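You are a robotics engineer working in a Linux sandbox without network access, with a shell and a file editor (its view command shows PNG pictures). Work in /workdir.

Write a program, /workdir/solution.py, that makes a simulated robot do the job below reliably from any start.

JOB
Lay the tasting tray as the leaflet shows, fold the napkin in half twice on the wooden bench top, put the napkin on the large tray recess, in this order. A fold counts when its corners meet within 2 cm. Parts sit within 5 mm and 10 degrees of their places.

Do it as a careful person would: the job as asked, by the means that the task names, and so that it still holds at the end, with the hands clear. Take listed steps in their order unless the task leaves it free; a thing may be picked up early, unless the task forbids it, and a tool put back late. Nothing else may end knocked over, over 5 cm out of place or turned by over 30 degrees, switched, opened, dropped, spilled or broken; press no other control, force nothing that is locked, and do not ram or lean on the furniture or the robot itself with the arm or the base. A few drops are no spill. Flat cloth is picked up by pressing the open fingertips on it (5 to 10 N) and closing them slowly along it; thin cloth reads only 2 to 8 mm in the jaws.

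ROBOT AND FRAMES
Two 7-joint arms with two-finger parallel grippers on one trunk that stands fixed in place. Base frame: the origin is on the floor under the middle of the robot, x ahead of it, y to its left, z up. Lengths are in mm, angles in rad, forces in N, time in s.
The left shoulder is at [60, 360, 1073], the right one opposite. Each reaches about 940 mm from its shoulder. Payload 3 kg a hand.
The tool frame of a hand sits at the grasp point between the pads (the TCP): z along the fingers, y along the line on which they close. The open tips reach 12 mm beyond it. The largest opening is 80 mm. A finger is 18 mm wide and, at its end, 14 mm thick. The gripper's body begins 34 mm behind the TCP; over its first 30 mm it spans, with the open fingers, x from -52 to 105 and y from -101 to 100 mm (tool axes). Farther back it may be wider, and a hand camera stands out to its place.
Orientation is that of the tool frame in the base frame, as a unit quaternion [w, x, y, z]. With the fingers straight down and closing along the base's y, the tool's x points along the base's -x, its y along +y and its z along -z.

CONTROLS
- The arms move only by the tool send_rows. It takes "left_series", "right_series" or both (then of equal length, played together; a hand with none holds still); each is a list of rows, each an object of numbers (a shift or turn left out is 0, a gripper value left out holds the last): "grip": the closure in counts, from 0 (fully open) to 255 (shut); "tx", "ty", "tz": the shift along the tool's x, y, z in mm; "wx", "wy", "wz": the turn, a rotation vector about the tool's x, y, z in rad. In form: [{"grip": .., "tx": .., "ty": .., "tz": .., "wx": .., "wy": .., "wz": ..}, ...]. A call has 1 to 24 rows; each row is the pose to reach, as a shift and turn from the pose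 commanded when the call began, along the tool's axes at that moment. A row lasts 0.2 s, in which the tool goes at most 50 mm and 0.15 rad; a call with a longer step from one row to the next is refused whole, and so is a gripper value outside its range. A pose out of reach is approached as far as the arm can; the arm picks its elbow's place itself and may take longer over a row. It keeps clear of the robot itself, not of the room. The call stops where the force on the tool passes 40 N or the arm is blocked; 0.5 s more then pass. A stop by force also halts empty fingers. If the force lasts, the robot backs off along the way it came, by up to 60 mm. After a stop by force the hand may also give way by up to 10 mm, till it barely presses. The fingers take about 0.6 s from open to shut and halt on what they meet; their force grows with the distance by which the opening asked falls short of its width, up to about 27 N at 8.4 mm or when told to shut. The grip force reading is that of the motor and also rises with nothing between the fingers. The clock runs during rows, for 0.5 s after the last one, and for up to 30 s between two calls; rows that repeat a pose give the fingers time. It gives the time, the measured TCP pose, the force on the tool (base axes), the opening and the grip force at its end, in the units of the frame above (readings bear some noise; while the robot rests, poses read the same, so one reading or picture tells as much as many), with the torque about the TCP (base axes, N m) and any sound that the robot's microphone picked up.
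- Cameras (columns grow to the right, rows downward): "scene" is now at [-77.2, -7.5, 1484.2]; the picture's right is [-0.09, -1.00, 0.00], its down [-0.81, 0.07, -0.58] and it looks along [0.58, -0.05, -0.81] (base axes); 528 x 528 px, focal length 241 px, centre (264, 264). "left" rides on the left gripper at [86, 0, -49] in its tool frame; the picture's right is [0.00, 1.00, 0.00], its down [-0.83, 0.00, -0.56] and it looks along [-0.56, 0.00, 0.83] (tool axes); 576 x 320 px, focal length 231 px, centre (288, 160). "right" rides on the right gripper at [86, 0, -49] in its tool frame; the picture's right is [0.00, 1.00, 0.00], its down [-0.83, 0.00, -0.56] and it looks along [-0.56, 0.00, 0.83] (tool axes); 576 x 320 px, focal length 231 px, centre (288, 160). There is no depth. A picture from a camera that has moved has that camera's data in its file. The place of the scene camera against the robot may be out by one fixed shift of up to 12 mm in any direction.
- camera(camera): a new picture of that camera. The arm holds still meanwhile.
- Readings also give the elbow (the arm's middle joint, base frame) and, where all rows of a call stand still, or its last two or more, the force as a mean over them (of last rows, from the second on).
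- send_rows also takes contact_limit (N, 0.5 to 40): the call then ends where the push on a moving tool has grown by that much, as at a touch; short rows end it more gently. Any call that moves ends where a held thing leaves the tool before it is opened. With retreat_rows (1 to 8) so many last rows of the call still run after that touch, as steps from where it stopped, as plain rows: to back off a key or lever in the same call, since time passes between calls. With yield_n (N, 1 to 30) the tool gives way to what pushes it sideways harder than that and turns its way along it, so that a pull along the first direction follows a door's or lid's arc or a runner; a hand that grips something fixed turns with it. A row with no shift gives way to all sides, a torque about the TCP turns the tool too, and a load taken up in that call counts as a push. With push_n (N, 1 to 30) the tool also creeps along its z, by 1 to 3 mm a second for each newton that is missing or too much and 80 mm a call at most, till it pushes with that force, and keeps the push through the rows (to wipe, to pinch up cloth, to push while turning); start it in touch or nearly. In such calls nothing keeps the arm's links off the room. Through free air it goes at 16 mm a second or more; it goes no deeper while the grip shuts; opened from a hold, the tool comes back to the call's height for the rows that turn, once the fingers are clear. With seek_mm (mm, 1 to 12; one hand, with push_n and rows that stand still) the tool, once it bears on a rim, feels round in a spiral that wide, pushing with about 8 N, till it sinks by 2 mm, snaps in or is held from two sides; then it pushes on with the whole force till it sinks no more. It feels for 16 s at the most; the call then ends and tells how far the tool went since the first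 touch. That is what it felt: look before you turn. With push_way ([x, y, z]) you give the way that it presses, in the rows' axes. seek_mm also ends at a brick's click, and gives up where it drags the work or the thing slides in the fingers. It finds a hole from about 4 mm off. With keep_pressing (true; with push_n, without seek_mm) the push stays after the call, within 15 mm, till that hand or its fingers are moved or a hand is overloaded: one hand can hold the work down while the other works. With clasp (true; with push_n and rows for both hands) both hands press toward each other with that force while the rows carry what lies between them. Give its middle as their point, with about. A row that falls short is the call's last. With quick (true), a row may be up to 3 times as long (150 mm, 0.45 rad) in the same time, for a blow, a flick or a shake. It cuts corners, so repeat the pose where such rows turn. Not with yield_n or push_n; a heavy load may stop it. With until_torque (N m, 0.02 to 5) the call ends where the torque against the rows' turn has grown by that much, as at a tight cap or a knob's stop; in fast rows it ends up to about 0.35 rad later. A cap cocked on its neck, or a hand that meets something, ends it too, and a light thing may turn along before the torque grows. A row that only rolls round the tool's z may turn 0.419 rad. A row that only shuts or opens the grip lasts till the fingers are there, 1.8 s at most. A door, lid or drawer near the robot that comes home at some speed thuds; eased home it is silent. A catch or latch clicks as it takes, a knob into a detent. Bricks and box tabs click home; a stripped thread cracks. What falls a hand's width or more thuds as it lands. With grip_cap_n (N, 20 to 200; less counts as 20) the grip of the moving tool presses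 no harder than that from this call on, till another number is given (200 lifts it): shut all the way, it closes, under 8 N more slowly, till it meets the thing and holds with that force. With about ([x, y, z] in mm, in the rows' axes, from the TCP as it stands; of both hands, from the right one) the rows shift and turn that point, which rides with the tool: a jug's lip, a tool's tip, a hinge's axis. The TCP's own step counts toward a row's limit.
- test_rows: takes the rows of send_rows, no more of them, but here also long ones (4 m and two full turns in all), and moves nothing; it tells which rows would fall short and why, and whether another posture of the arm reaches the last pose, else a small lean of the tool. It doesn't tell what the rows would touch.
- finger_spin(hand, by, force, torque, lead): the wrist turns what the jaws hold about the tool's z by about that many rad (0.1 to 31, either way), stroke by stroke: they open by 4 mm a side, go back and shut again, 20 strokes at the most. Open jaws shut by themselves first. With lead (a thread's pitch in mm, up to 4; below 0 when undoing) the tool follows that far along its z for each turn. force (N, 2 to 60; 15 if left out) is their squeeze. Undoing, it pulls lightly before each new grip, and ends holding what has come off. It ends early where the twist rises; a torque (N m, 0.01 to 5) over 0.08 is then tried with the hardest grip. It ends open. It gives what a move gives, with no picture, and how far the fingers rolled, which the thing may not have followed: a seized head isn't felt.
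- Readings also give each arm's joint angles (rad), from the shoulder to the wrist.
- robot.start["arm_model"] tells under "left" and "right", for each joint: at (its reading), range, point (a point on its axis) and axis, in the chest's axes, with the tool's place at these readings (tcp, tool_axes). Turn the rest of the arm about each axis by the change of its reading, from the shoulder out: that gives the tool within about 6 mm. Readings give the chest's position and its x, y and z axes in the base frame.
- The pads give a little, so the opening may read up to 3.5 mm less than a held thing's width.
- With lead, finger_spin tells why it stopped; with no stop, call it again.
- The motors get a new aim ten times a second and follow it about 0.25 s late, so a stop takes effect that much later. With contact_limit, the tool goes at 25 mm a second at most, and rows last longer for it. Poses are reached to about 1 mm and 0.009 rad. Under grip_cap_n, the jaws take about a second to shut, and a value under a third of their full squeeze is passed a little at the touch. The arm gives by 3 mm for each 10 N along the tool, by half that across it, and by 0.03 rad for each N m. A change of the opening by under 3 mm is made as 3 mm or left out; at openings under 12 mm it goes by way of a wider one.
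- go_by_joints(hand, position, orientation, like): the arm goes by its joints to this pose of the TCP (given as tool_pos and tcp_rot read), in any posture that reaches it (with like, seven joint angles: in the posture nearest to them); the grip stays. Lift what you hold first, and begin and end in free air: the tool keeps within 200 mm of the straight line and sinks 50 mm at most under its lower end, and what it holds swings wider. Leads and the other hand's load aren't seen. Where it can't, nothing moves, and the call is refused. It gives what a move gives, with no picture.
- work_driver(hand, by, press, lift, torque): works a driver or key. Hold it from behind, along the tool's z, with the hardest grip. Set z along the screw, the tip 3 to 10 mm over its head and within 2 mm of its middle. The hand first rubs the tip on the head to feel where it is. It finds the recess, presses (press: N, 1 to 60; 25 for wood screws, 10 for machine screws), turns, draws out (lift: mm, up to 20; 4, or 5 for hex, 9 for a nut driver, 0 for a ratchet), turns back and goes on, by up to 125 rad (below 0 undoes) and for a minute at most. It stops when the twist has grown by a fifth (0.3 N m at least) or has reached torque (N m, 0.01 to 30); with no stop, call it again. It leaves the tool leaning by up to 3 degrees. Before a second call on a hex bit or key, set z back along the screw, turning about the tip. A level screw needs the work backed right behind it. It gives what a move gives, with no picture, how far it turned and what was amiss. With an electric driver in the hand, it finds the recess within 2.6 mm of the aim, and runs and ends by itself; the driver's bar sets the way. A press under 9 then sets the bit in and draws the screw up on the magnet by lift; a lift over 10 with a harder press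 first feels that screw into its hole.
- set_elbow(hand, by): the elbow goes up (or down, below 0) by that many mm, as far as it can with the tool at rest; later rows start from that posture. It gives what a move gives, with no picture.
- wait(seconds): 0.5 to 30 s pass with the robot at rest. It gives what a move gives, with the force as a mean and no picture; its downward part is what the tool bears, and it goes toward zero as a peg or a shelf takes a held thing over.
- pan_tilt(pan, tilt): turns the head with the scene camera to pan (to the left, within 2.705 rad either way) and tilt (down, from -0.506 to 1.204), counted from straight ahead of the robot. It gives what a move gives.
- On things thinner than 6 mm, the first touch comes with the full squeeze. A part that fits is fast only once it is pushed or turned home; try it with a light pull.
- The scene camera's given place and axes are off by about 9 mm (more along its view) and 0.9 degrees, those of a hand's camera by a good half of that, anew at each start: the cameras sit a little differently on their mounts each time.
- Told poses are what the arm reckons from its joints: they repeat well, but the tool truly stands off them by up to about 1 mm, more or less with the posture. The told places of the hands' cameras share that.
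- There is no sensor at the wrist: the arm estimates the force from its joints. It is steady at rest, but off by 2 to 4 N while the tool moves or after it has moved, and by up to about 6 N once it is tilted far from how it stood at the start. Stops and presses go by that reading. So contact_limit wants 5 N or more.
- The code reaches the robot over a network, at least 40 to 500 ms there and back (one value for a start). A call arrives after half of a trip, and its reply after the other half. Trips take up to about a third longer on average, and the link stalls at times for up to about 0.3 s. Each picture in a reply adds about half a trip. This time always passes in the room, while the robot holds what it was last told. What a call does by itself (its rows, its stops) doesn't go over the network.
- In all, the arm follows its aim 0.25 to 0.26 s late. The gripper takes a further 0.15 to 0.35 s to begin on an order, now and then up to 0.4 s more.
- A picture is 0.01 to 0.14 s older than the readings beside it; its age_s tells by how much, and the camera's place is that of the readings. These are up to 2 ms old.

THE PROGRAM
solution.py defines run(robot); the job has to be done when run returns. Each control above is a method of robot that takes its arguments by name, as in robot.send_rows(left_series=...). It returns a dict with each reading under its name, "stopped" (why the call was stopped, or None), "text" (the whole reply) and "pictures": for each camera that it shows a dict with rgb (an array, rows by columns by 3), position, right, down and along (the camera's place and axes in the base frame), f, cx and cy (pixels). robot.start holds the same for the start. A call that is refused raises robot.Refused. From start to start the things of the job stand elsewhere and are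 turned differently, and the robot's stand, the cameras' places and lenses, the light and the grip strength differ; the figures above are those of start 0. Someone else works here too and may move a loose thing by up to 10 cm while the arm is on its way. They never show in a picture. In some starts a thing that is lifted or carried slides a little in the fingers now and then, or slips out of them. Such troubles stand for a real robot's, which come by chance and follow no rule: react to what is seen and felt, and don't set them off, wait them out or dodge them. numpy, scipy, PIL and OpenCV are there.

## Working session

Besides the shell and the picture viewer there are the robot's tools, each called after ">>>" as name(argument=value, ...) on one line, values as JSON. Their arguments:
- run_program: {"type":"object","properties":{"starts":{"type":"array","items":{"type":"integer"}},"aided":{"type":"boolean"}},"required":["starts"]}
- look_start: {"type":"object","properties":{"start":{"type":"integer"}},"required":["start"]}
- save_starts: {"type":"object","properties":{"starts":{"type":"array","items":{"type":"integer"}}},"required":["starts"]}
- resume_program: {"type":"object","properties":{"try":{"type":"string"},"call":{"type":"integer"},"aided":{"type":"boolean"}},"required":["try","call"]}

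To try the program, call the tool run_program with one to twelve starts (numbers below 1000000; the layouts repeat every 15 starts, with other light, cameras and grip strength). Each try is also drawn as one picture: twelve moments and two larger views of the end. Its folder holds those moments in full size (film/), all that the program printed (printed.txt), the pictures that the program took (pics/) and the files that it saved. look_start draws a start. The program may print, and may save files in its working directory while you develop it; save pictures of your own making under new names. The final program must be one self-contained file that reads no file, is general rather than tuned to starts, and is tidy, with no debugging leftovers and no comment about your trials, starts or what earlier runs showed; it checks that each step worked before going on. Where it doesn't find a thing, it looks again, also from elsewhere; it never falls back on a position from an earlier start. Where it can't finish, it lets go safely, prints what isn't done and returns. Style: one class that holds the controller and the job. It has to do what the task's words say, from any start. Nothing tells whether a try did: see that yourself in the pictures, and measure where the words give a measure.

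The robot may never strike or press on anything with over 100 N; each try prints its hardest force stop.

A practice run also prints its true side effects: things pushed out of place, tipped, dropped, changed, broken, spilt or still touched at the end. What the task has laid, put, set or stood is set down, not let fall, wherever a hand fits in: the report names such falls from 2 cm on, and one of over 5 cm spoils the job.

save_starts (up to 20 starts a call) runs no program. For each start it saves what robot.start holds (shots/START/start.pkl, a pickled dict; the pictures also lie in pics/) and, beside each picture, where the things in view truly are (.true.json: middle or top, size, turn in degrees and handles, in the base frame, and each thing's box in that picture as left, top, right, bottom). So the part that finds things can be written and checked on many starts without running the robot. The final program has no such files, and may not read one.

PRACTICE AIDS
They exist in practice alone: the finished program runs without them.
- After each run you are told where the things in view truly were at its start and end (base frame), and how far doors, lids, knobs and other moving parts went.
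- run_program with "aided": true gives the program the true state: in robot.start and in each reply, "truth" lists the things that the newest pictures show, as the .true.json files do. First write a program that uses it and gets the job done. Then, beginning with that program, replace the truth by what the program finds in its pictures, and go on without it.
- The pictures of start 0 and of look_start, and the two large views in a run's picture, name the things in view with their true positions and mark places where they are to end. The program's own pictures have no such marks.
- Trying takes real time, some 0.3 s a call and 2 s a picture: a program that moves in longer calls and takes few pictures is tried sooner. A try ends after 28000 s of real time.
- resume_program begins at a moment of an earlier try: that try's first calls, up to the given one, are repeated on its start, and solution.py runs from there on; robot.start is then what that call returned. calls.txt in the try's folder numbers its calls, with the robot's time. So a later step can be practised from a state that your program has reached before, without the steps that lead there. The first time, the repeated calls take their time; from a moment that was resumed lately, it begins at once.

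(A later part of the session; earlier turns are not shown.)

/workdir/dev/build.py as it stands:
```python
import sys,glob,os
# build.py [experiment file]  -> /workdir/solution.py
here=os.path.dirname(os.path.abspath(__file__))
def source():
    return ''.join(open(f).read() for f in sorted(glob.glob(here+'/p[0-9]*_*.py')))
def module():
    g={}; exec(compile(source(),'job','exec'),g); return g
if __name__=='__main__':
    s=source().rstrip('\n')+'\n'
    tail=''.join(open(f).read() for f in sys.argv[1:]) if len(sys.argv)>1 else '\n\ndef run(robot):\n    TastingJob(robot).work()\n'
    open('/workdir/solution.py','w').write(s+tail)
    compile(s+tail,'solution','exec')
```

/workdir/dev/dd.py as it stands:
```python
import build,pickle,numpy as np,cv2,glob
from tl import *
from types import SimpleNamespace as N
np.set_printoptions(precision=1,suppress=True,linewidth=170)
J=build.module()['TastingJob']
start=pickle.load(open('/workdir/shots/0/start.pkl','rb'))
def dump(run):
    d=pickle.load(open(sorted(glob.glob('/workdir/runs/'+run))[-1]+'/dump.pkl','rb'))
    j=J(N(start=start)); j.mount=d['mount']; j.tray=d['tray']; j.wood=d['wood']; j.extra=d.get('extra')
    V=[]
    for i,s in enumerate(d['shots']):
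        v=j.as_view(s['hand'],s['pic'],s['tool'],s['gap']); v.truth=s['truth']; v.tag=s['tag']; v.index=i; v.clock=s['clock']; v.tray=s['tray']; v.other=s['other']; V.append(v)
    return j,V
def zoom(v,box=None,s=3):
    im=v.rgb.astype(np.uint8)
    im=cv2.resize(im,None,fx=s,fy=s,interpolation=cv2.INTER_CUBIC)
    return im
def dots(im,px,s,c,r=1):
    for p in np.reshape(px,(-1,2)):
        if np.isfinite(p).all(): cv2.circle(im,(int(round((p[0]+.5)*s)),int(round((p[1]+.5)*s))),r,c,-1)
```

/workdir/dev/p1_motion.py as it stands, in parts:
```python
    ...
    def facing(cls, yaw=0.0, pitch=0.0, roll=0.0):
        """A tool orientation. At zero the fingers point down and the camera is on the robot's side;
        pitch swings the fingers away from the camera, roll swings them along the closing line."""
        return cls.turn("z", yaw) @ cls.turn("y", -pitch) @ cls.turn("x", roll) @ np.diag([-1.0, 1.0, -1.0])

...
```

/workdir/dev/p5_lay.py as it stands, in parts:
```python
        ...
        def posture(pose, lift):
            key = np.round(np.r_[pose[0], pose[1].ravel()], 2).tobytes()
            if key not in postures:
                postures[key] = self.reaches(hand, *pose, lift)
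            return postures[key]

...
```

View /tmp/a.png

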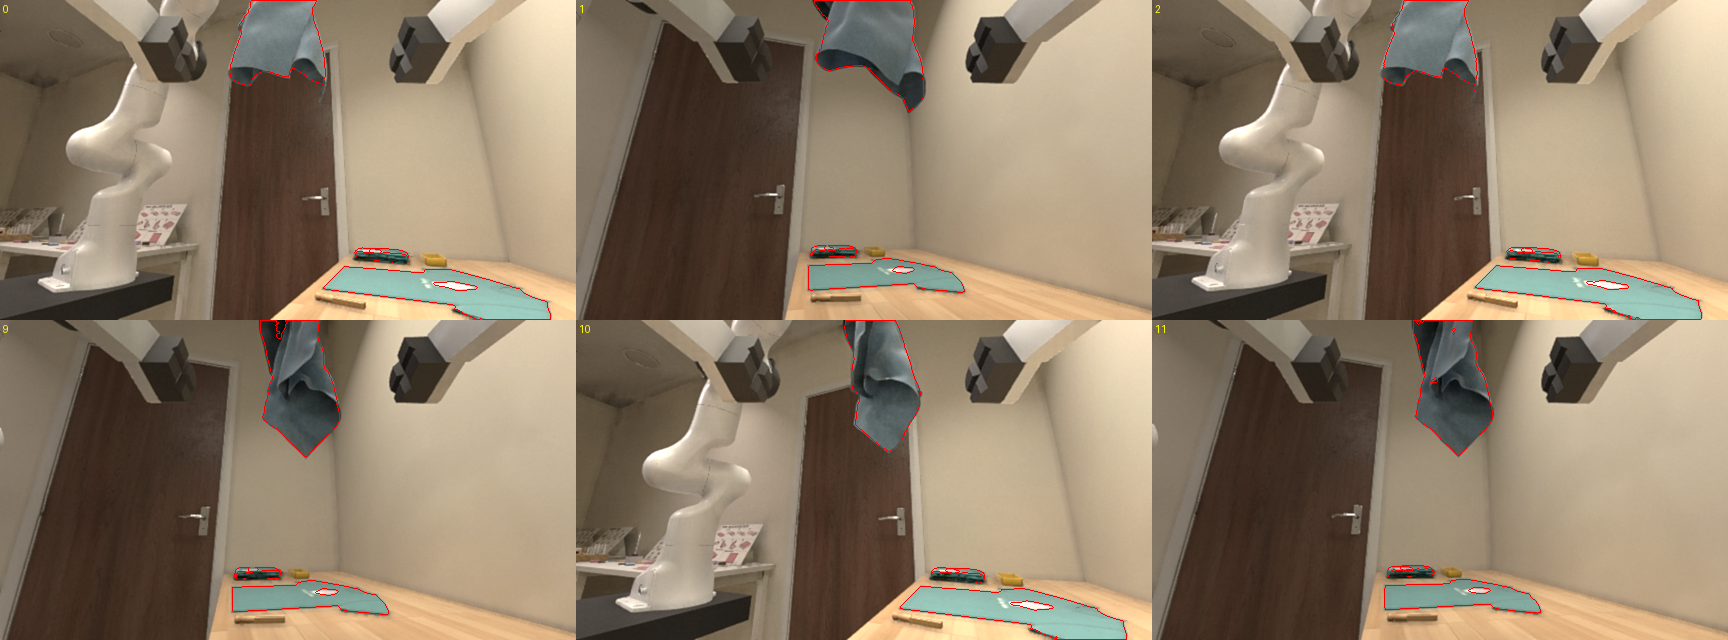

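```bash
cd /workdir/dev; grep -h " lane " ../runs/027_*/log.txt; cat > t_r.py <<'E'
from dd import *
j=J(N(start=start)); j.tray=np.array([820,-200,748.7,0.]); 
for top in ((640,60),(640,130),(640,200),(690,200),(690,100)):
    row=[]
    for yaw in (125,112,100,76,55,48,42,35):
        ok=[]
        for p in (70,62,55):
            rot=j.facing(yaw,p); place=np.array([*top,960.])-rot@(j.CAMERA_IN_TOOL+280*np.array([-.56,0,.83]))
            ok.append(int(j.posture('right',place,rot) is not None))
        row.append((yaw,''.join(map(str,ok))))
    print(top,row)
E
python3 t_r.py; cat fake.py
```

```text
120 lane [681.2 285. ] [567.2 185. ]
178 lane [668.9 272.3] [552.9 172.3]
213 lane [669.7 235.9] [555.7 135.9]
207 lane [666.1 262.9] [550.1 162.9]
196 lane [669.9 220.3] [551.9 120.3]
166 lane [669.8 172.5] [547.8  72.5]
294 lane [659.6 316.7] [551.6 216.7]
306 lane [665.  281.5] [547.  181.5]
(640, 60) [(125, '000'), (112, '111'), (100, '111'), (76, '111'), (55, '111'), (48, '111'), (42, '011'), (35, '000')]
(640, 130) [(125, '000'), (112, '111'), (100, '111'), (76, '111'), (55, '111'), (48, '111'), (42, '010'), (35, '000')]
(640, 200) [(125, '000'), (112, '111'), (100, '111'), (76, '111'), (55, '111'), (48, '011'), (42, '000'), (35, '001')]
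(690, 200) [(125, '000'), (112, '111'), (100, '111'), (76, '111'), (55, '111'), (48, '111'), (42, '011'), (35, '011')]
(690, 100) [(125, '000'), (112, '111'), (100, '111'), (76, '111'), (55, '111'), (48, '111'), (42, '011'), (35, '010')]
# a kinematic stand-in for the robot, to check reach and code paths of the napkin moves offline
import sys
from dd import *
from scipy.spatial.transform import Rotation as Ro
class Fake(J):
    def __init__(s, run):
        j,V=dump(run); J.__init__(s,N(start=dict(start),Refused=KeyError)); s.mount,s.tray,s.wood=j.mount,j.tray,j.wood
        s.state=dict(start); s.V=V; s.bad=0
    def put(s,h,p,R,tag=''):
        q=s.posture(h,p,R,s.joints(h)) if tag!='jump' else None
        if q is None: q=s.posture(h,p,R)
        if q is None: s.bad+=1; print('  UNREACH',h,p.round(),'yaw %.0f'%(s.heading(R[:,1])-90),'lean %.0f'%np.degrees(np.arccos(-R[2,2]))); q=s.joints(h)
        x,y,z,w=Ro.from_matrix(R).as_quat(); s.state[h+'_tool_pos']=p; s.state[h+'_tcp_rot']=[w,x,y,z]; s.state[h+'_joint angles']=q
    def apart(s):
        # least distance between hand boxes (sampled), and between wrist/forearm axes
        P=[]
        (pl,Rl),(pr,Rr)=s.pose('left'),s.pose('right')
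        pts=np.concatenate([np.stack(np.meshgrid(*[np.linspace(a,b,6) for a,b in zip(*bx)]),-1).reshape(-1,3) for bx in s.hand_boxes(3)])
        d=min(s.clearance(pl,Rl,3,pr+pts@Rr.T),s.clearance(pr,Rr,3,pl+pts@Rl.T))
        for h in s.HANDS:
            t,R,pt,ax=s.forward(h,s.joints(h)); c=[pt[3],pt[5],t-R[:,2]*225,t-R[:,2]*120]
            P.append(np.concatenate([np.linspace(a,b,8) for a,b in zip(c,c[1:])]))
        return d,np.linalg.norm(P[0][:,None]-P[1],axis=-1).min()
    def call(s,control,**a):
        s.state['stopped']=None
        if control=='go_by_joints':
            w,x,y,z=a['orientation']; s.put(a['hand'],np.array(a['position']),Ro.from_quat([x,y,z,w]).as_matrix(),'jump')
        if control=='send_rows':
            B={h:s.pose(h) for h in s.HANDS if h+'_series' in a}; n=len(a[next(iter(B))+'_series']); worst=[1e9,1e9]; lean={h:0 for h in B}
            for i in range(n):
                for h,(p,R) in B.items():
                    r=a[h+'_series'][i]; g=lambda *k:np.array([r.get(x,0.) for x in k])
                    if i%3==2 or i==n-1: s.put(h,p+R@g('tx','ty','tz'),R@Ro.from_rotvec(g('wx','wy','wz')).as_matrix()); lean[h]=max(lean[h],np.degrees(np.arccos(min(1,-s.pose(h)[1][2,2]))))
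                    if 'grip' in r: s.state[h+'_finger_gap']=max(2,80*(1-r['grip']/255))
                if i%3==2 or i==n-1: worst=np.minimum(worst,s.apart())
            if worst[0]<-5 or worst[1]<185: print('   near',np.round(worst),{h:(round(lean[h]),s.pose(h)[0].round().tolist()) for h in B})
        return True
    def C(s,tip,yaw): return N(tip=np.array(tip,float),inward=s.level(yaw),sure=True,clean=True,opening=90,blunt=0,index=0)
    def shoot(s,h): return None
    def see_corner(s,h,near,yaw):
        s.set_gap(h,80); s.look_at(h,s.over_bench(near,0),230,yaw,-15,(0,10,20,30,40)); return s.C(near-(25 if s.stage!='f2' else 35)*s.level(yaw),yaw)
    def hanging_shape(s):
        top=s.pose('left')[0]
        for yaw in (112,42,76):
            s.shot=False; s.look_at("right", s.over_bench(top, 220), 280, yaw, 70, (0, -8)); 
            if not s.shot: print('  NO VIEW',yaw)
        return np.array([top+[x*h/90+s.off[0],y*h/90+s.off[1],h-s.length] for h in range(0,120,3) for x in(-30,0,30) for y in(-30,0,30)])
    def shoot(s,h): s.shot=True
    def stretch(s,most):
        (l,R),r=s.pose('left'),s.pose('right')[0]; s.line('left',r+s.unit(l-r)*(most-45),R); return s.span()
    def rim_hold(s,o): return s.C(o.points.mean(0)+[-50,0],s.ry)
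    def trailing_corners(s,lane,w): return [s.C(s.spot(lane,*a),0) for a in (((0,150),(0,-150)) if w[1]=='right' else ((25,75),(25,-75)))]
if __name__=='__main__':
  for run in sys.argv[1:]:
    f=Fake(run); v=[v for v in f.V if 'survey' in v.tag] or [v for v in f.V if v.hand=='left']
    J.find_lane(f,v[0]); print(run,'lane',f.lane.origin,f.brink.origin); f.stage=''
    o=N(points=np.array([f.lane.origin+[140,-40]]))
    for f.length,f.ry,f.off in ((260,0,(60,60)),(400,-170,(-60,-60)),(350,100,(60,-60))):
        print('spread',f.length); f.take_turn('left'); f.spread(o)
    print('fold1'); f.take_turn('left'); f.first_fold([f.C(f.spot(f.lane,0,150),f.LANE_YAW-45),f.C(f.spot(f.lane,0,-150),f.LANE_YAW+45)])
    print('fold2'); f.take_turn('left'); f.stage='f2'; f.second_fold(N(middle=f.spot(f.lane,75,0),yaw=f.LANE_YAW+90))
    print('carry'); f.carry_napkin(N(middle=f.spot(f.brink,100,0),yaw=0))
```

```bash
cd /workdir/dev; cp p6_cloth.py old3_p6.txt; cp p7_fold.py old3_p7.txt; cat p5_lay.py; cat e_6.py
```

```text
    # ------------------------------------------------------------------ looking round

    def calibrate(self):
        """Finds the tray and measures on it how the two hand cameras sit on their mounts."""
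        self.take_turn("right")
        hollows = list(self.HOLLOWS)
        found = []
        for camera in ((630, -220, 1070), (600, -60, 1070), (640, -400, 1070), (560, -220, 1120)):
            rot = self.facing(0, -15)
            if self.travel("right", np.array(camera) - rot @ self.CAMERA_IN_TOOL, rot):
                view = self.shoot("right")
                found += [(*self.search_tray(view, height), view) for height in (720, 750, 780)]
                if max(match for _, match, _ in found) > 0.62:
                    break
        tray, match, view = max(found, key=lambda entry: entry[1], default=(None, 0, None))
        if match < 0.45:
            raise self.Trouble("the tray is not in sight")
        views = [view]
        tray, _ = self.fit_tray(views, tray, hollows, "right", (8, 4))
        for spot, distance, yaw, pitch in (((-50, -90), 210, 0, -15), ((-20, -90), 200, 80, 0),
                                           ((-20, -90), 190, 0, 5), ((-20, -90), 200, -80, 0)):
            view = self.look_at("right", self.from_tray((*spot, 0), tray), distance, yaw, pitch, (0, 10, 20))
            if view is not None:
                views.append(view)
                tray, _ = self.fit_tray(views, tray, hollows, "right", (10, 5, 3))
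        tray, share = self.fit_tray(views, tray, hollows, "right", (4, 2), pads=True)
        if share < 0.7:
            raise self.Trouble("the tray could not be measured")
        self.tray = tray
        self.learn_wood(views[0])
        self.take_turn("left")
        others = []
        for spot, distance, yaw, pitch in (((-60, 330), 340, 0, -15), ((-30, 150), 290, -30, 12),
                                           ((-40, 170), 230, -70, 10)):
            view = self.look_at("left", self.from_tray((*spot, 0)), distance, yaw, pitch, (0, 8, 16, 24))
            if view is not None:
                others.append(view)
                self.fit_tray(views + others, tray, hollows, "left", (10, 6, 3))
        if not others:
            raise self.Trouble("the left hand cannot look at the tray")
        self.fit_tray(views + others, tray, hollows, "left", (4, 2), pads=True)
        self.learn_wood(others[0])
        for view in views + others:
            view.clear = self.clear_of_fingers(view)
        return [views[0], others[0]]

    def free_hollows(self):
        return [name for name in self.HOLLOWS if name not in self.laid]

    def move_tray(self, tray):
        """Enters a new place of the tray, which takes along what has been laid on it."""
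        tray = np.r_[tray[:2], self.tray[2], tray[3]]
        for part in self.laid.values():
            part.place = self.from_tray(self.to_tray(part.place), tray)
            part.rot = self.turn("z", tray[3] - self.tray[3]) @ part.rot
        self.tray = tray

    def track_tray(self, view):
        """Updates the tray's pose from a picture; tells whether the tray is about where it was."""
        tray, share = self.fit_tray([view], self.tray, self.free_hollows(), reaches=(7, 3, 2))
        if share > 0.6 and np.linalg.norm(tray[:2] - self.tray[:2]) < 12 and abs(tray[3] - self.tray[3]) < 3:
            self.move_tray(tray)
            return True
        return False

    def refind_tray(self):
        """Looks for the tray afresh, in case it has been moved."""
        for distance, pitch in ((330, -12), (300, 0)):
            view = self.look_at("right", self.from_tray((-40, -20, 0)), distance, 0, pitch, (0, 10, 20))
            if view is None:
                continue
            if self.track_tray(view):
                return
            tray, match = self.search_tray(view, self.tray[2])
            tray, share = self.fit_tray([view], tray, self.free_hollows(), reaches=(8, 4, 2))
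            if match > 0.4 and share > 0.6:
                self.move_tray(tray)
                return
        raise self.Trouble("the tray is not in sight")

    def nearer_hand(self, point):
        return "left" if point[1] > 20 else "right"

    def note_parts(self, view):
        """Enters the loose cakes and forks that a picture shows."""
        for name in self.CAKES:
            cake = None if name in self.laid else self.find_cake(view, name)
            if cake is not None and (name not in self.loose or cake.support > self.loose[name].support
                                     or np.linalg.norm(cake.place - self.loose[name].place) > 20):
                self.loose[name] = cake
        slots = [slot for slot in ("inner fork", "outer fork") if slot not in self.laid]
        forks = [fork for fork in self.find_forks(view) if not self.is_laid(fork)]
        known = [self.loose[slot] for slot in slots if slot in self.loose]
        forks += [old for old in known if all(np.linalg.norm(old.place - new.place) > 15 for new in forks)]
        self.loose.update(zip(slots, forks))

    def is_laid(self, part):
        return any(np.linalg.norm(part.place - other.place) < 12 for other in self.laid.values())

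    def search_for(self, slot):
        """Looks over the bench, from one place after another, until the part for this slot is found."""
        last = self.loose.pop(slot, None)
        spots = [self.from_tray((x, y, 0)) for x, y in ((-150, 380), (-150, 150), (-150, -120), (-20, 380),
                                                        (-20, -60), (-150, 520), (-220, 250), (-220, -120))]
        if last is not None:
            spots = [last.place] + sorted(spots, key=lambda spot: np.linalg.norm(spot - last.place))
        elif slot != "card":
            spots.sort(key=lambda spot: abs(spot[1] - self.tray[1] + (100 if "fork" in slot else -150)))
        for spot in spots:
            hand = self.nearer_hand(spot)
            self.take_turn(hand)
            spot = np.r_[spot[:2], self.bench + 20]
            view = self.look_at(hand, spot, 270, 0, 10 if slot == "card" else -12, (0, 10, 20))
            if view is None:
                continue
            if slot == "card":
                card = self.find_card(view, spot, 190)
                self.loose.update({slot: card} if card is not None else {})
            else:
                self.note_parts(view)
            if slot in self.loose:
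                return
        raise self.Trouble(f"the {slot} is not in sight")

    def spot_part(self, view, part):
        """The same part in a new picture, wherever near its last place it now is, or None."""
        if part.kind == "cake":
            return self.find_cake(view, part.name, part.place)
        if part.kind == "card":
            return self.find_card(view, part.place)
        forks = [fork for fork in self.find_forks(view) if not self.is_laid(fork)]
        fork = min(forks, key=lambda fork: np.linalg.norm(fork.place - part.place), default=None)
        if fork is not None and not fork.sure and fork.rot[:, 0] @ part.rot[:, 0] < -0.8:
            fork.rot = fork.rot @ self.turn("z", 180)
        return fork

    LYING_SLACK = {"cake": np.array([8, 8, 5, 7, 7, 20.0]), "fork": np.array([8, 8, 4, 0.3, 4, 20.0]),
                   "card": np.array([8, 8, 3, 0.5, 0.5, 20.0])}

    def inspect(self, slot):
        """Measures a loose part from close by, from two sides."""
        for _ in range(3):
            if slot not in self.loose:
                self.search_for(slot)
            part = self.loose[slot]
            hand = self.nearer_hand(part.place)
            self.take_turn(hand)
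            if part.kind == "card":
                angles = [(self.heading(part.rot[:, 0]) + yaw, 5) for yaw in (-25, 25, 0)]
            else:
                angles = ((-45, -8), (45, -8), (-100, -5), (100, -5), (0, -25))
            sightings = []
            for count, (yaw, pitch) in enumerate(angles):
                view = self.look_at(hand, part.place, 182, yaw, pitch, (0, 12, 24))
                seen = None if view is None else self.spot_part(view, part)
                if seen is not None:
                    sightings = (sightings if np.linalg.norm(seen.place - part.place) < 12 else []) + [(seen, view)]
                    part = self.loose[slot] = max(sightings, key=lambda sighting: sighting[0].support)[0]
                if sum(seen.support > 0.65 for seen, _ in sightings) >= 2 or (count >= 2 and not sightings):
                    break
            views = [view for _, view in sorted(sightings, key=lambda sighting: -sighting[0].support)]
            if len(views) >= 2:
                self.loose[slot] = self.fit_part(part, views[:2], self.LYING_SLACK[part.kind], frame=part.rot)
                return self.loose[slot]
            if not views:
                self.search_for(slot)
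        if slot in self.loose and views:
            return self.loose[slot]
        raise self.Trouble(f"the {slot} could not be measured")

    # ------------------------------------------------------------------ planning a grasp

    def surface_points(self, part):
        half = np.array(self.SHAPES[part.kind][0]) - (0.7 if part.kind == "cake" else 0)
        axes = [np.linspace(-h, h, 2 + int(h / 2.5)) for h in half]
        return part.place + np.array(list(itertools.product(*axes))) @ part.rot.T

    def obstacles(self, without=None, rim=True):
        """Points on all that a hand must keep clear of: the other parts, the leaflet and the tray's rim."""
        parts = [part for slot, part in {**self.loose, **self.laid}.items() if slot != without]
        fixed = [(135 + 0.55 * z, y, z) for z in range(0, 260, 20) for y in range(-150, 451, 20)]
        if rim:
            fixed += [(x, y, 5.0) for x in (-106, 106) for y in range(-210, 211, 6)]
            fixed += [(x, y, 5.0) for y in (-209, 209) for x in range(-108, 109, 6)]
        return np.concatenate([self.from_tray(fixed)] + [self.surface_points(part) for part in parts])

    def holds(self, part):
        """The ways to hold a part, as (cost, TCP in the part's frame, tool orientation in the part's frame)."""
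        if part.kind == "cake":
            options = [(0.25 * z, (0, 0, 6 + z), yaw, pitch) for z in (0, 4, 8, 12) for yaw in (0, 90, 180, 270)
                       for pitch in (0, 8, 16, 24, -8, -16, -24)]
        elif part.kind == "fork":
            options = [(0.05 * abs(x - 26) + yaw / 90, (x, 0, 9.5), yaw, pitch) for x in (33, 29, 27.5, 26, 24.5, 23, 16, 8, 0)
                       for yaw in (0, 180) for pitch in (0, 8, -8)]
        else:
            options = [(0.2 * z, (0, 0, 10 + z), yaw, pitch) for z in (0, 6, 12) for yaw in (90, -90)
                       for pitch in (0, 8, 16, 24, -8, -16, -24)]
        return [(cost + abs(pitch) / 8, np.array(spot, float), self.facing(yaw, pitch)) for cost, spot, yaw, pitch in options]

    @staticmethod
    def tool_for(place, rot, hold):
        """The tool's pose when a part that is held so has this pose."""
        return place + rot @ hold[0], rot @ hold[1]

    WIDTH = {"cake": 41.5, "fork": 11.5, "card": 1.2}
    RELEASE_GAP = {"cake": 48.0, "fork": 16.0, "card": 14.0}
    # The room kept under a carried part, and the height of the plate that it may have to pass.
    HEADROOM = {"cake": 22.0, "fork": 15.0, "card": 7.0}
    PLATE = 6.5

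    def seat(self, slot):
        """The pose of a part that sits in its hollow."""
        kind = "cake" if slot in self.CAKES else slot.split()[-1]
        x, y = self.HOLLOWS[slot][:2]
        part = self.new_part("fork" if kind == "fork" else slot,
                             self.from_tray((x - (27 if kind == "fork" else 0), y, self.STANCE[kind])), self.tray[3])
        return part

    def leaning_card(self, lean, shift):
        """The card's pose when it leans toward the robot on the near edge of its foot, at the slot's near wall."""
        x, y, half, _ = self.HOLLOWS["card"]
        pivot = (x - half + 0.4 + self.TRAY_DEPTH * np.tan(np.radians(lean)) + shift, y, 0.0)
        rot = self.turn("z", self.tray[3]) @ self.turn("y", -lean)
        return self.from_tray(pivot) + rot @ np.array([4.3, 0, self.STANCE["card"]]), rot

    def goals(self, slot, relay):
        """Where a part may be put down, as (cost, place, orientation, lean): its seat, or else
        a spot in the large recess that both hands reach."""
        seat = self.seat(slot)
        if relay:
            spots = ((0, 102),) if seat.kind == "fork" else ((-70, 60), (-70, 100), (-70, 140))
            return [(abs(yaw) / 60 + y / 15, self.from_tray((x, y, self.STANCE[seat.kind])), self.turn("z", yaw), 0)
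                    for x, y in spots for yaw in (range(-180, 180, 30) if seat.kind != "card" else (0, 25, -25))]
        if seat.kind == "card":
            return [((lean - 17) / 4, seat.place, seat.rot, lean) for lean in (17, 21, 25)]
        return [(0.0, seat.place, seat.rot @ self.turn("z", yaw), 0)
                for yaw in ((0, 90, 180, 270) if seat.kind == "cake" else (0,))]

    def reaches(self, hand, place, rot, lift):
        """The joint angles at a pose, if the hand can also rise from there; else None."""
        angles = self.posture(hand, place, rot)
        if angles is None or self.posture(hand, place + lift * self.UP, rot, angles) is None:
            return None
        return angles

    def plan_move(self, slot, hand, relay):
        """The best way for a hand to pick a part up and put it down, or None."""
        part = self.loose[slot]
        tilted = part.kind != "card" and part.rot[2, 2] < np.cos(np.radians(4.5))
        rot = part.rot if tilted else self.turn("z", self.heading(part.rot[:, 0]))
        others, beside_goal = self.obstacles(slot), self.obstacles(slot, rim=False)
        width = self.WIDTH[part.kind]
        stands = [(0.0, part.place, rot, (5, 8, 14, 22))]
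        if part.kind == "card":
            # Far out, the fingers can only come at a slant; they then tip the card onto the near edge of its foot.
            heel, tipped = np.array([4.3, 0, self.STANCE["card"]]), rot @ self.turn("y", -17)
            stands.append((12.0, part.place + (tipped - rot) @ heel, tipped, (46,)))
        options = []
        for (effort, middle, rot, extras), (cost, *hold) in itertools.product(stands, self.holds(part)):
            place, frame = self.tool_for(middle, rot, hold)
            if place[2] - self.hand_depth(frame, boxes=slice(0, 2)) < self.bench + 12:
                continue
            rooms = {width + extra: min(self.clearance(place, frame, width + extra, others), 6) for extra in extras}
            gap = max(rooms, key=lambda gap: rooms[gap] + gap / 6 if rooms[gap] > 0 else -gap)
            room = rooms[gap]
            cost += effort + 0.5 * (6 - room) + (10 if room < 0 else 0) + (3 if gap < width + 6 else 0)
            for extra, there, turned, lean in self.goals(slot, relay):
                end, end_frame = self.tool_for(there, turned, hold)
                end_frame = self.turn(turned[:, 1], -lean) @ end_frame
< truncated lines 270-333 >
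..."A part with the pose that it has if it is still held so."""
        place, frame = self.pose(hand)
        rot = frame @ hold[1].T
        return Record(**{**vars(part), "place": place - rot @ hold[0], "rot": rot})

    def relief(self, without):
        """A function that gives the height of what stands at or close beside points, apart from one part."""
        cell, low = 2.0, np.array([-420.0, -480.0])
        cells = self.grid(low, (200, 800), cell, 0.0)[..., :2]
        heights = np.where((np.abs(cells) < self.TRAY_HALF).all(-1), self.TRAY_DEPTH, self.PLATE - self.TRAY_BASE)

        def indices(points):
            found = ((self.to_tray(points)[..., :2] - low) / cell).round().astype(int)
            return tuple(np.moveaxis(np.clip(found, 0, np.array(heights.shape) - 1), -1, 0))

        points = self.obstacles(without, rim=False)
        np.maximum.at(heights, indices(points), points[:, 2] - self.tray[2])
        heights = cv2.dilate(heights, cv2.getStructuringElement(cv2.MORPH_ELLIPSE, (9, 9))) + self.tray[2]
        return lambda points: heights[indices(points)]

    def underside(self, part, hold):
        """Points under the hand and under the part that it holds (tool frame), and the room that each needs."""
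        hand = [(x, y, high[2]) for low, high in self.hand_boxes(self.WIDTH[part.kind])
                for x in np.linspace(low[0], high[0], 2 + int((high[0] - low[0]) / 12))
                for y in np.linspace(low[1], high[1], 2 + int((high[1] - low[1]) / 12))]
        shape = (self.surface_points(part) - part.place) @ part.rot
        shape = np.unique(shape[:, :2].round(), axis=0)
        if part.kind == "fork":
            shape = np.r_[shape[::2], shape[::2] + [54, 0]]
        held = (np.c_[shape, np.full(len(shape), -self.STANCE[part.kind])] - hold[0]) @ hold[1]
        return np.r_[hand, held], np.r_[np.full(len(hand), 3.0), np.full(len(held), self.HEADROOM[part.kind])]

    def turning(self, hand, place, rot):
        """Orientations from the hand's present one to another, the way round that the wrist allows."""
        frame, wrist = self.pose(hand)[1], self.posture(hand, place, rot)
        change = self.heading(rot[:, 1]) - self.heading(frame[:, 1])
        expected = 0.0 if wrist is None else np.degrees(self.joints(hand)[6] - wrist[6])
        change = expected + self.wrap(change - expected)
        rest = Rotation.from_matrix((self.turn("z", change) @ frame).T @ rot).as_rotvec()
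        return [self.turn("z", t * change) @ frame @ cv2.Rodrigues(t * rest)[0]
                for t in np.linspace(0, 1, 2 + int(abs(change) / 12))]

    def route(self, slot, hand, hold, place, rot):
        """The lowest way for a held part to a pose of the tool: to a spot with room to turn, then in from one side."""
        part, (here, frame) = self.loose[slot], self.pose(hand)
        relief, (points, room) = self.relief(slot), self.underside(part, hold)
        upright = self.turn("z", self.heading((rot @ hold[1].T)[:, 0])) @ hold[1]
        turns = self.turning(hand, place, rot if part.kind != "card" else upright)

        def leg(start, end, rots):
            spots = np.linspace(start, end, max(len(rots), 2 + int(np.linalg.norm((end - start)[:2]) / 10)))
            rots = np.array([rots[int(t)] for t in np.linspace(0.5, len(rots) - 0.5, len(spots))])
            offsets = np.einsum("kij,nj->kni", rots, points)
            needs = (relief(spots[:, None] + offsets) + room - offsets[..., 2]).max(1)
            return [(np.r_[spot[:2], need], rot) for spot, need, rot in zip(spots, needs, rots)]

        def within_reach(way):
            return all(self.posture(hand, *way[k]) is not None for k in {0, len(way) // 2, -1})

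        goal, lean = self.to_tray(place), Rotation.from_matrix(turns[-1].T @ rot).as_rotvec()
        leaning = [turns[-1] @ cv2.Rodrigues(t * lean)[0] for t in np.linspace(0, 1, 6)]
        pivots = [here] + [self.from_tray((x, y, 0)) for x in (-215, -165, -45, 0)
                           for y in (goal[1], goal[1] - 75, 60, 110, self.to_tray(here)[1])]
        outs = [leg(here, pivot, turns[:1]) + spin for pivot in pivots if within_reach(spin := leg(pivot, pivot, turns))]
        ways = [leg(here, place, turns + leaning)]
        for shift in ((0, 0, 0), (-60, 0, 0), (-150, 0, 0), (0, -70, 0), (0, 80, 0), (0, 125, 0), (-20, 125, 0)):
            entry = self.from_tray(goal + shift)
            for before, after in [(leaning, leaning[-1:])] + [(leaning[:1], leaning)] * (part.kind == "card"):
                last = leg(entry, place, after)
                if within_reach(last):
                    ways += [out + leg(out[-1][0], entry, before) + last for out in outs]

        def cost(way):
            heights = np.array([spot[2] for spot, _ in way]) - self.bench - hold[0][2] - self.STANCE[part.kind]
            slants = [1 - (turned @ hold[1].T)[2, 2] for _, turned in way]
            return heights.max() + np.sum(heights + 10) / 120 + 6 * np.sum(slants)

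        return min(ways, key=cost)

    def carry(self, slot, hand, hold, place, rot):
        """Carries a held part to a pose of the tool, close over what is under it so that it cannot fall far."""
        part, (here, frame) = self.loose[slot], self.pose(hand)
        way = self.route(slot, hand, hold, place, rot)
        heights = ndimage.maximum_filter1d([spot[2] for spot, _ in way[:-1]] + [max(place[2], way[-1][0][2])], 5)
        if part.kind == "card":
            # A card that has slid down in the fingers must still clear each later edge.
            heights = np.maximum.accumulate(heights) + np.linspace(0, 8, len(way))
        poses = [(np.r_[spot[:2], height], turned) for (spot, turned), height in zip(way, heights)]
        poses = [((here + poses[0][0]) / 2, frame)] + poses[:-1:2] + poses[-1:]
        for first in range(0, len(poses), 10):
            if not self.follow({hand: poses[first:first + 10]}, step=30) or not self.holding(hand, part):
                raise self.Trouble(f"the {part.name} did not get to its place in the fingers")

    def fork_hold(self, view, part, hold):
        """How a fork lies in the fingers by the hand's own picture, as it may have slid along them."""
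        place, frame = view.tool
        held = self.held_part(view.hand, part, hold)
        fits = [self.fit_part(Record(**{**vars(held), "place": held.place + shift * held.rot[:, 0]}), [view],
                              np.array([8, 0.3, 0.5, 0.2, 1, 0.3]), (4, 2), held.rot) for shift in range(-36, 37, 9)]
        fit = max(fits, key=lambda fit: self.overlap(view, fit))
        slide = (fit.place - held.place) @ held.rot[:, 0]
        return hold if abs(slide) < 3 or fit.support < 0.5 else (hold[0] - [slide, 0, 0], hold[1])

    def overlap(self, view, part):
        """How well a part's shape covers the pixels of its colour."""
        mask = np.zeros(view.clear.shape, np.float32)
        pixels = self.project(view, part.place + self.hull_points(part.kind) @ part.rot.T)
        cv2.fillConvexPoly(mask, cv2.convexHull(np.round(pixels).astype(np.int32)), 1.0)
        return float(np.sum(mask * view.clear * (self.likeness(view, part.name) - 0.4)))

    def put_down(self, slot, hand, plan, relay):
        """Carries a held part to its goal, sets it down there and lets go."""
        part = self.loose[slot]
        turned = self.turn("z", self.tray[3]).T @ plan.goal[1]
        hover = self.HEADROOM[part.kind] + (5 if part.kind != "card" else 25)

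        def target(lift):
            if plan.lean:
                place, rot = self.leaning_card(plan.lean, 2.5)
            else:
                place = plan.goal[0] if relay else self.seat(slot).place
                rot = self.turn("z", self.tray[3]) @ turned
            return self.tool_for(place + lift * rot[:, 2], rot, plan.hold)

        self.carry(slot, hand, plan.hold, *target(hover))
        for _ in range(3):
            view = self.shoot(hand)
            if not self.holding(hand, part):
                raise self.Trouble(f"the {part.name} slipped out of the fingers")
            self.track_tray(view)
            if part.kind == "fork":
                plan.hold = self.fork_hold(view, part, plan.hold)
            if not relay and self.clearance(*target(0), self.WIDTH[part.kind], self.obstacles(slot, rim=False)) < -2:
                return self.put_aside(slot, hand, plan)
            self.settle(hand, *target(hover), within=0.4)
            self.line(hand, *target(1.0 if part.kind == "fork" else -0.5), step=1.3, contact_limit=7)
            here, frame = self.pose(hand)
            upright = self.held_part(hand, part, plan.hold).rot[:, 2]
            early = (here - target(0)[0]) @ upright - (3.0 if plan.lean else 0.0)
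            if early < 5.5 or part.kind == "fork":
                break
            # It touched down too soon: it has slid out along the fingers.
            plan.hold = (plan.hold[0] + (early + 1) * plan.hold[1][:, 2] / plan.hold[1][2, 2], plan.hold[1])
            hover = 9
            self.line(hand, here + hover * upright, frame, step=4)
        if plan.lean:
            # The foot's far edge rests on the slot's far rim: drawn back to the near wall, it drops in.
            here = here + self.turn("z", self.tray[3]) @ [-4.0, 0, 0.3]
            self.line(hand, here, frame, step=0.8)
            self.line(hand, here - 4.5 * upright, frame, step=0.6, contact_limit=7)
        self.set_gap(hand, self.RELEASE_GAP[part.kind])
        here, frame = self.pose(hand)
        self.loose[slot] = self.held_part(hand, part, plan.hold)
        if plan.lean:
            self.loose[slot] = self.seat(slot)
            here = self.tool_for(self.seat(slot).place, self.seat(slot).rot, plan.hold)[0]
            self.line(hand, here, frame, step=3)
        self.line(hand, here + 35 * self.UP, frame, step=8)
        self.line(hand, here + 60 * self.UP, frame)
        return not relay

    def put_aside(self, slot, hand, plan):
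        """Sets a part that cannot be seated as it is held down in the large recess, to be taken afresh."""
        part = self.seat(slot)
        plan.goal, plan.lean = (self.from_tray((-35, 60, self.STANCE[part.kind])), plan.goal[1]), 0
        return self.put_down(slot, hand, plan, True)

    def look_at_seat(self, place, pitch, distance):
        views = [self.look_at("right", place, distance, yaw, pitch, (0, 12, 24)) for yaw in (-25, 25)]
        views = [view for view in views if view is not None]
        if not views or not self.track_tray(views[-1]):
            self.refind_tray()
        return views

    def measure_seated(self, slot, views):
        """A part fitted to the pictures at its hollow, and whether it sits in it."""
        seat = self.seat(slot)
        slack = np.array([8, 8, 2, 8, 8, 10.0]) if seat.kind != "fork" else np.array([8, 8, 3, 1, 6, 10.0])
        part = self.fit_part(seat, views, slack, (6, 3, 2, 2))
        top = self.SHAPES[seat.kind][0][2] * (part.rot[:, 2] - self.UP) * (seat.kind == "cake")
        off = (part.place + top - seat.place) @ seat.rot
        askew = np.degrees(Rotation.from_matrix(seat.rot.T @ part.rot).magnitude())
        seen = part.support > 0.45 or (part.kind == "cake" and part.pearls == len(views) > 0)
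        return part, bool(seen and np.abs(off[:2]).max() < 3.1 and abs(off[2]) < 2.5 and askew < 5.5)

    def check_seated(self, slot):
        """Looks whether a part sits in its hollow, and enters it as laid or loose."""
        self.laid[slot] = self.seat(slot)
        views = self.look_at_seat(self.seat(slot).place, *((12, 190) if slot == "card" else (-5, 170)))
        part, sits = self.measure_seated(slot, views)
        del self.laid[slot]
        self.loose.pop(slot, None)
        (self.laid if sits else self.loose)[slot] = part
        return sits

    def check_tray(self):
        """Looks over all that has been laid, and lays again what no longer sits in its hollow."""
        self.take_turn("right")
        views = self.look_at_seat(self.from_tray((-10, -110, 20)), 5, 235)
        for slot in list(self.laid):
            if not self.measure_seated(slot, views)[1] and not self.check_seated(slot):
                self.lay(slot)

    def let_go(self, hand):
        """Sets down whatever the hand still holds, opens it and lifts it clear."""
        here, frame = self.pose(hand)
        if self.state[hand + "_grasp_force"] > 5 and self.gap(hand) > 0.5:
            self.line(hand, np.r_[here[:2], self.bench + self.hand_depth(frame) + 1], frame, step=5, contact_limit=7)
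        self.set_gap(hand, min(self.gap(hand) + 14, 80))
        here, frame = self.pose(hand)
        self.line(hand, np.r_[here[:2], max(here[2], self.bench + 130)], frame, step=20)
        self.set_gap(hand, 80)

    def lay(self, slot):
        """Brings one part into its hollow, by way of the large recess where one grasp will not do."""
        for _ in range(7):
            self.inspect(slot)
            options = [(self.plan_move(slot, "right", False), "right", False)]
            if options[0][0] is None or options[0][0].tight:
                options += [(self.plan_move(slot, hand, True), hand, True) for hand in self.HANDS]
            options = [option for option in options if option[0] is not None]
            if not options:
                raise self.Trouble(f"the {slot} is out of reach")
            plan, hand, relay = min(options, key=lambda option: (option[0].tight, option[2], option[0].cost))
            if not self.pick(slot, hand, plan):
                continue
            try:
                if self.put_down(slot, hand, plan, relay) and self.check_seated(slot):
                    return
            except self.Trouble:
                self.loose[slot] = self.held_part(hand, self.loose[slot], plan.hold)
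                self.let_go(hand)
                self.take_turn("right")
                self.refind_tray()
        raise self.Trouble(f"the {slot} does not sit in its place")

    def lay_tray(self, views):
        """The leaflet's steps: the four cakes, the card, the two forks."""
        for view in views:
            self.note_parts(view)
        for slot in self.CAKES + ("card",):
            if slot not in self.loose:
                self.search_for(slot)
        while cakes := [name for name in self.CAKES if name not in self.laid]:
            plans = {name: self.plan_move(name, "right", False) for name in cakes if name in self.loose}
            # Those at the back go first, as they are not to be carried over the others.
            self.lay(min(cakes, key=lambda name: (plans[name].cost if plans.get(name) else 20) - self.HOLLOWS[name][0] / 12))
        for slot in ("card", "inner fork", "outer fork"):
            self.lay(slot)
        self.check_tray()



def run(robot):
    j = Cl(robot)
    try:
        j.lay_tray(j.calibrate())
        j.log('LAID')
        j.do_napkin()
        j.final()
    except Exception:
        j.log(traceback.format_exc())
    j.dump()
```

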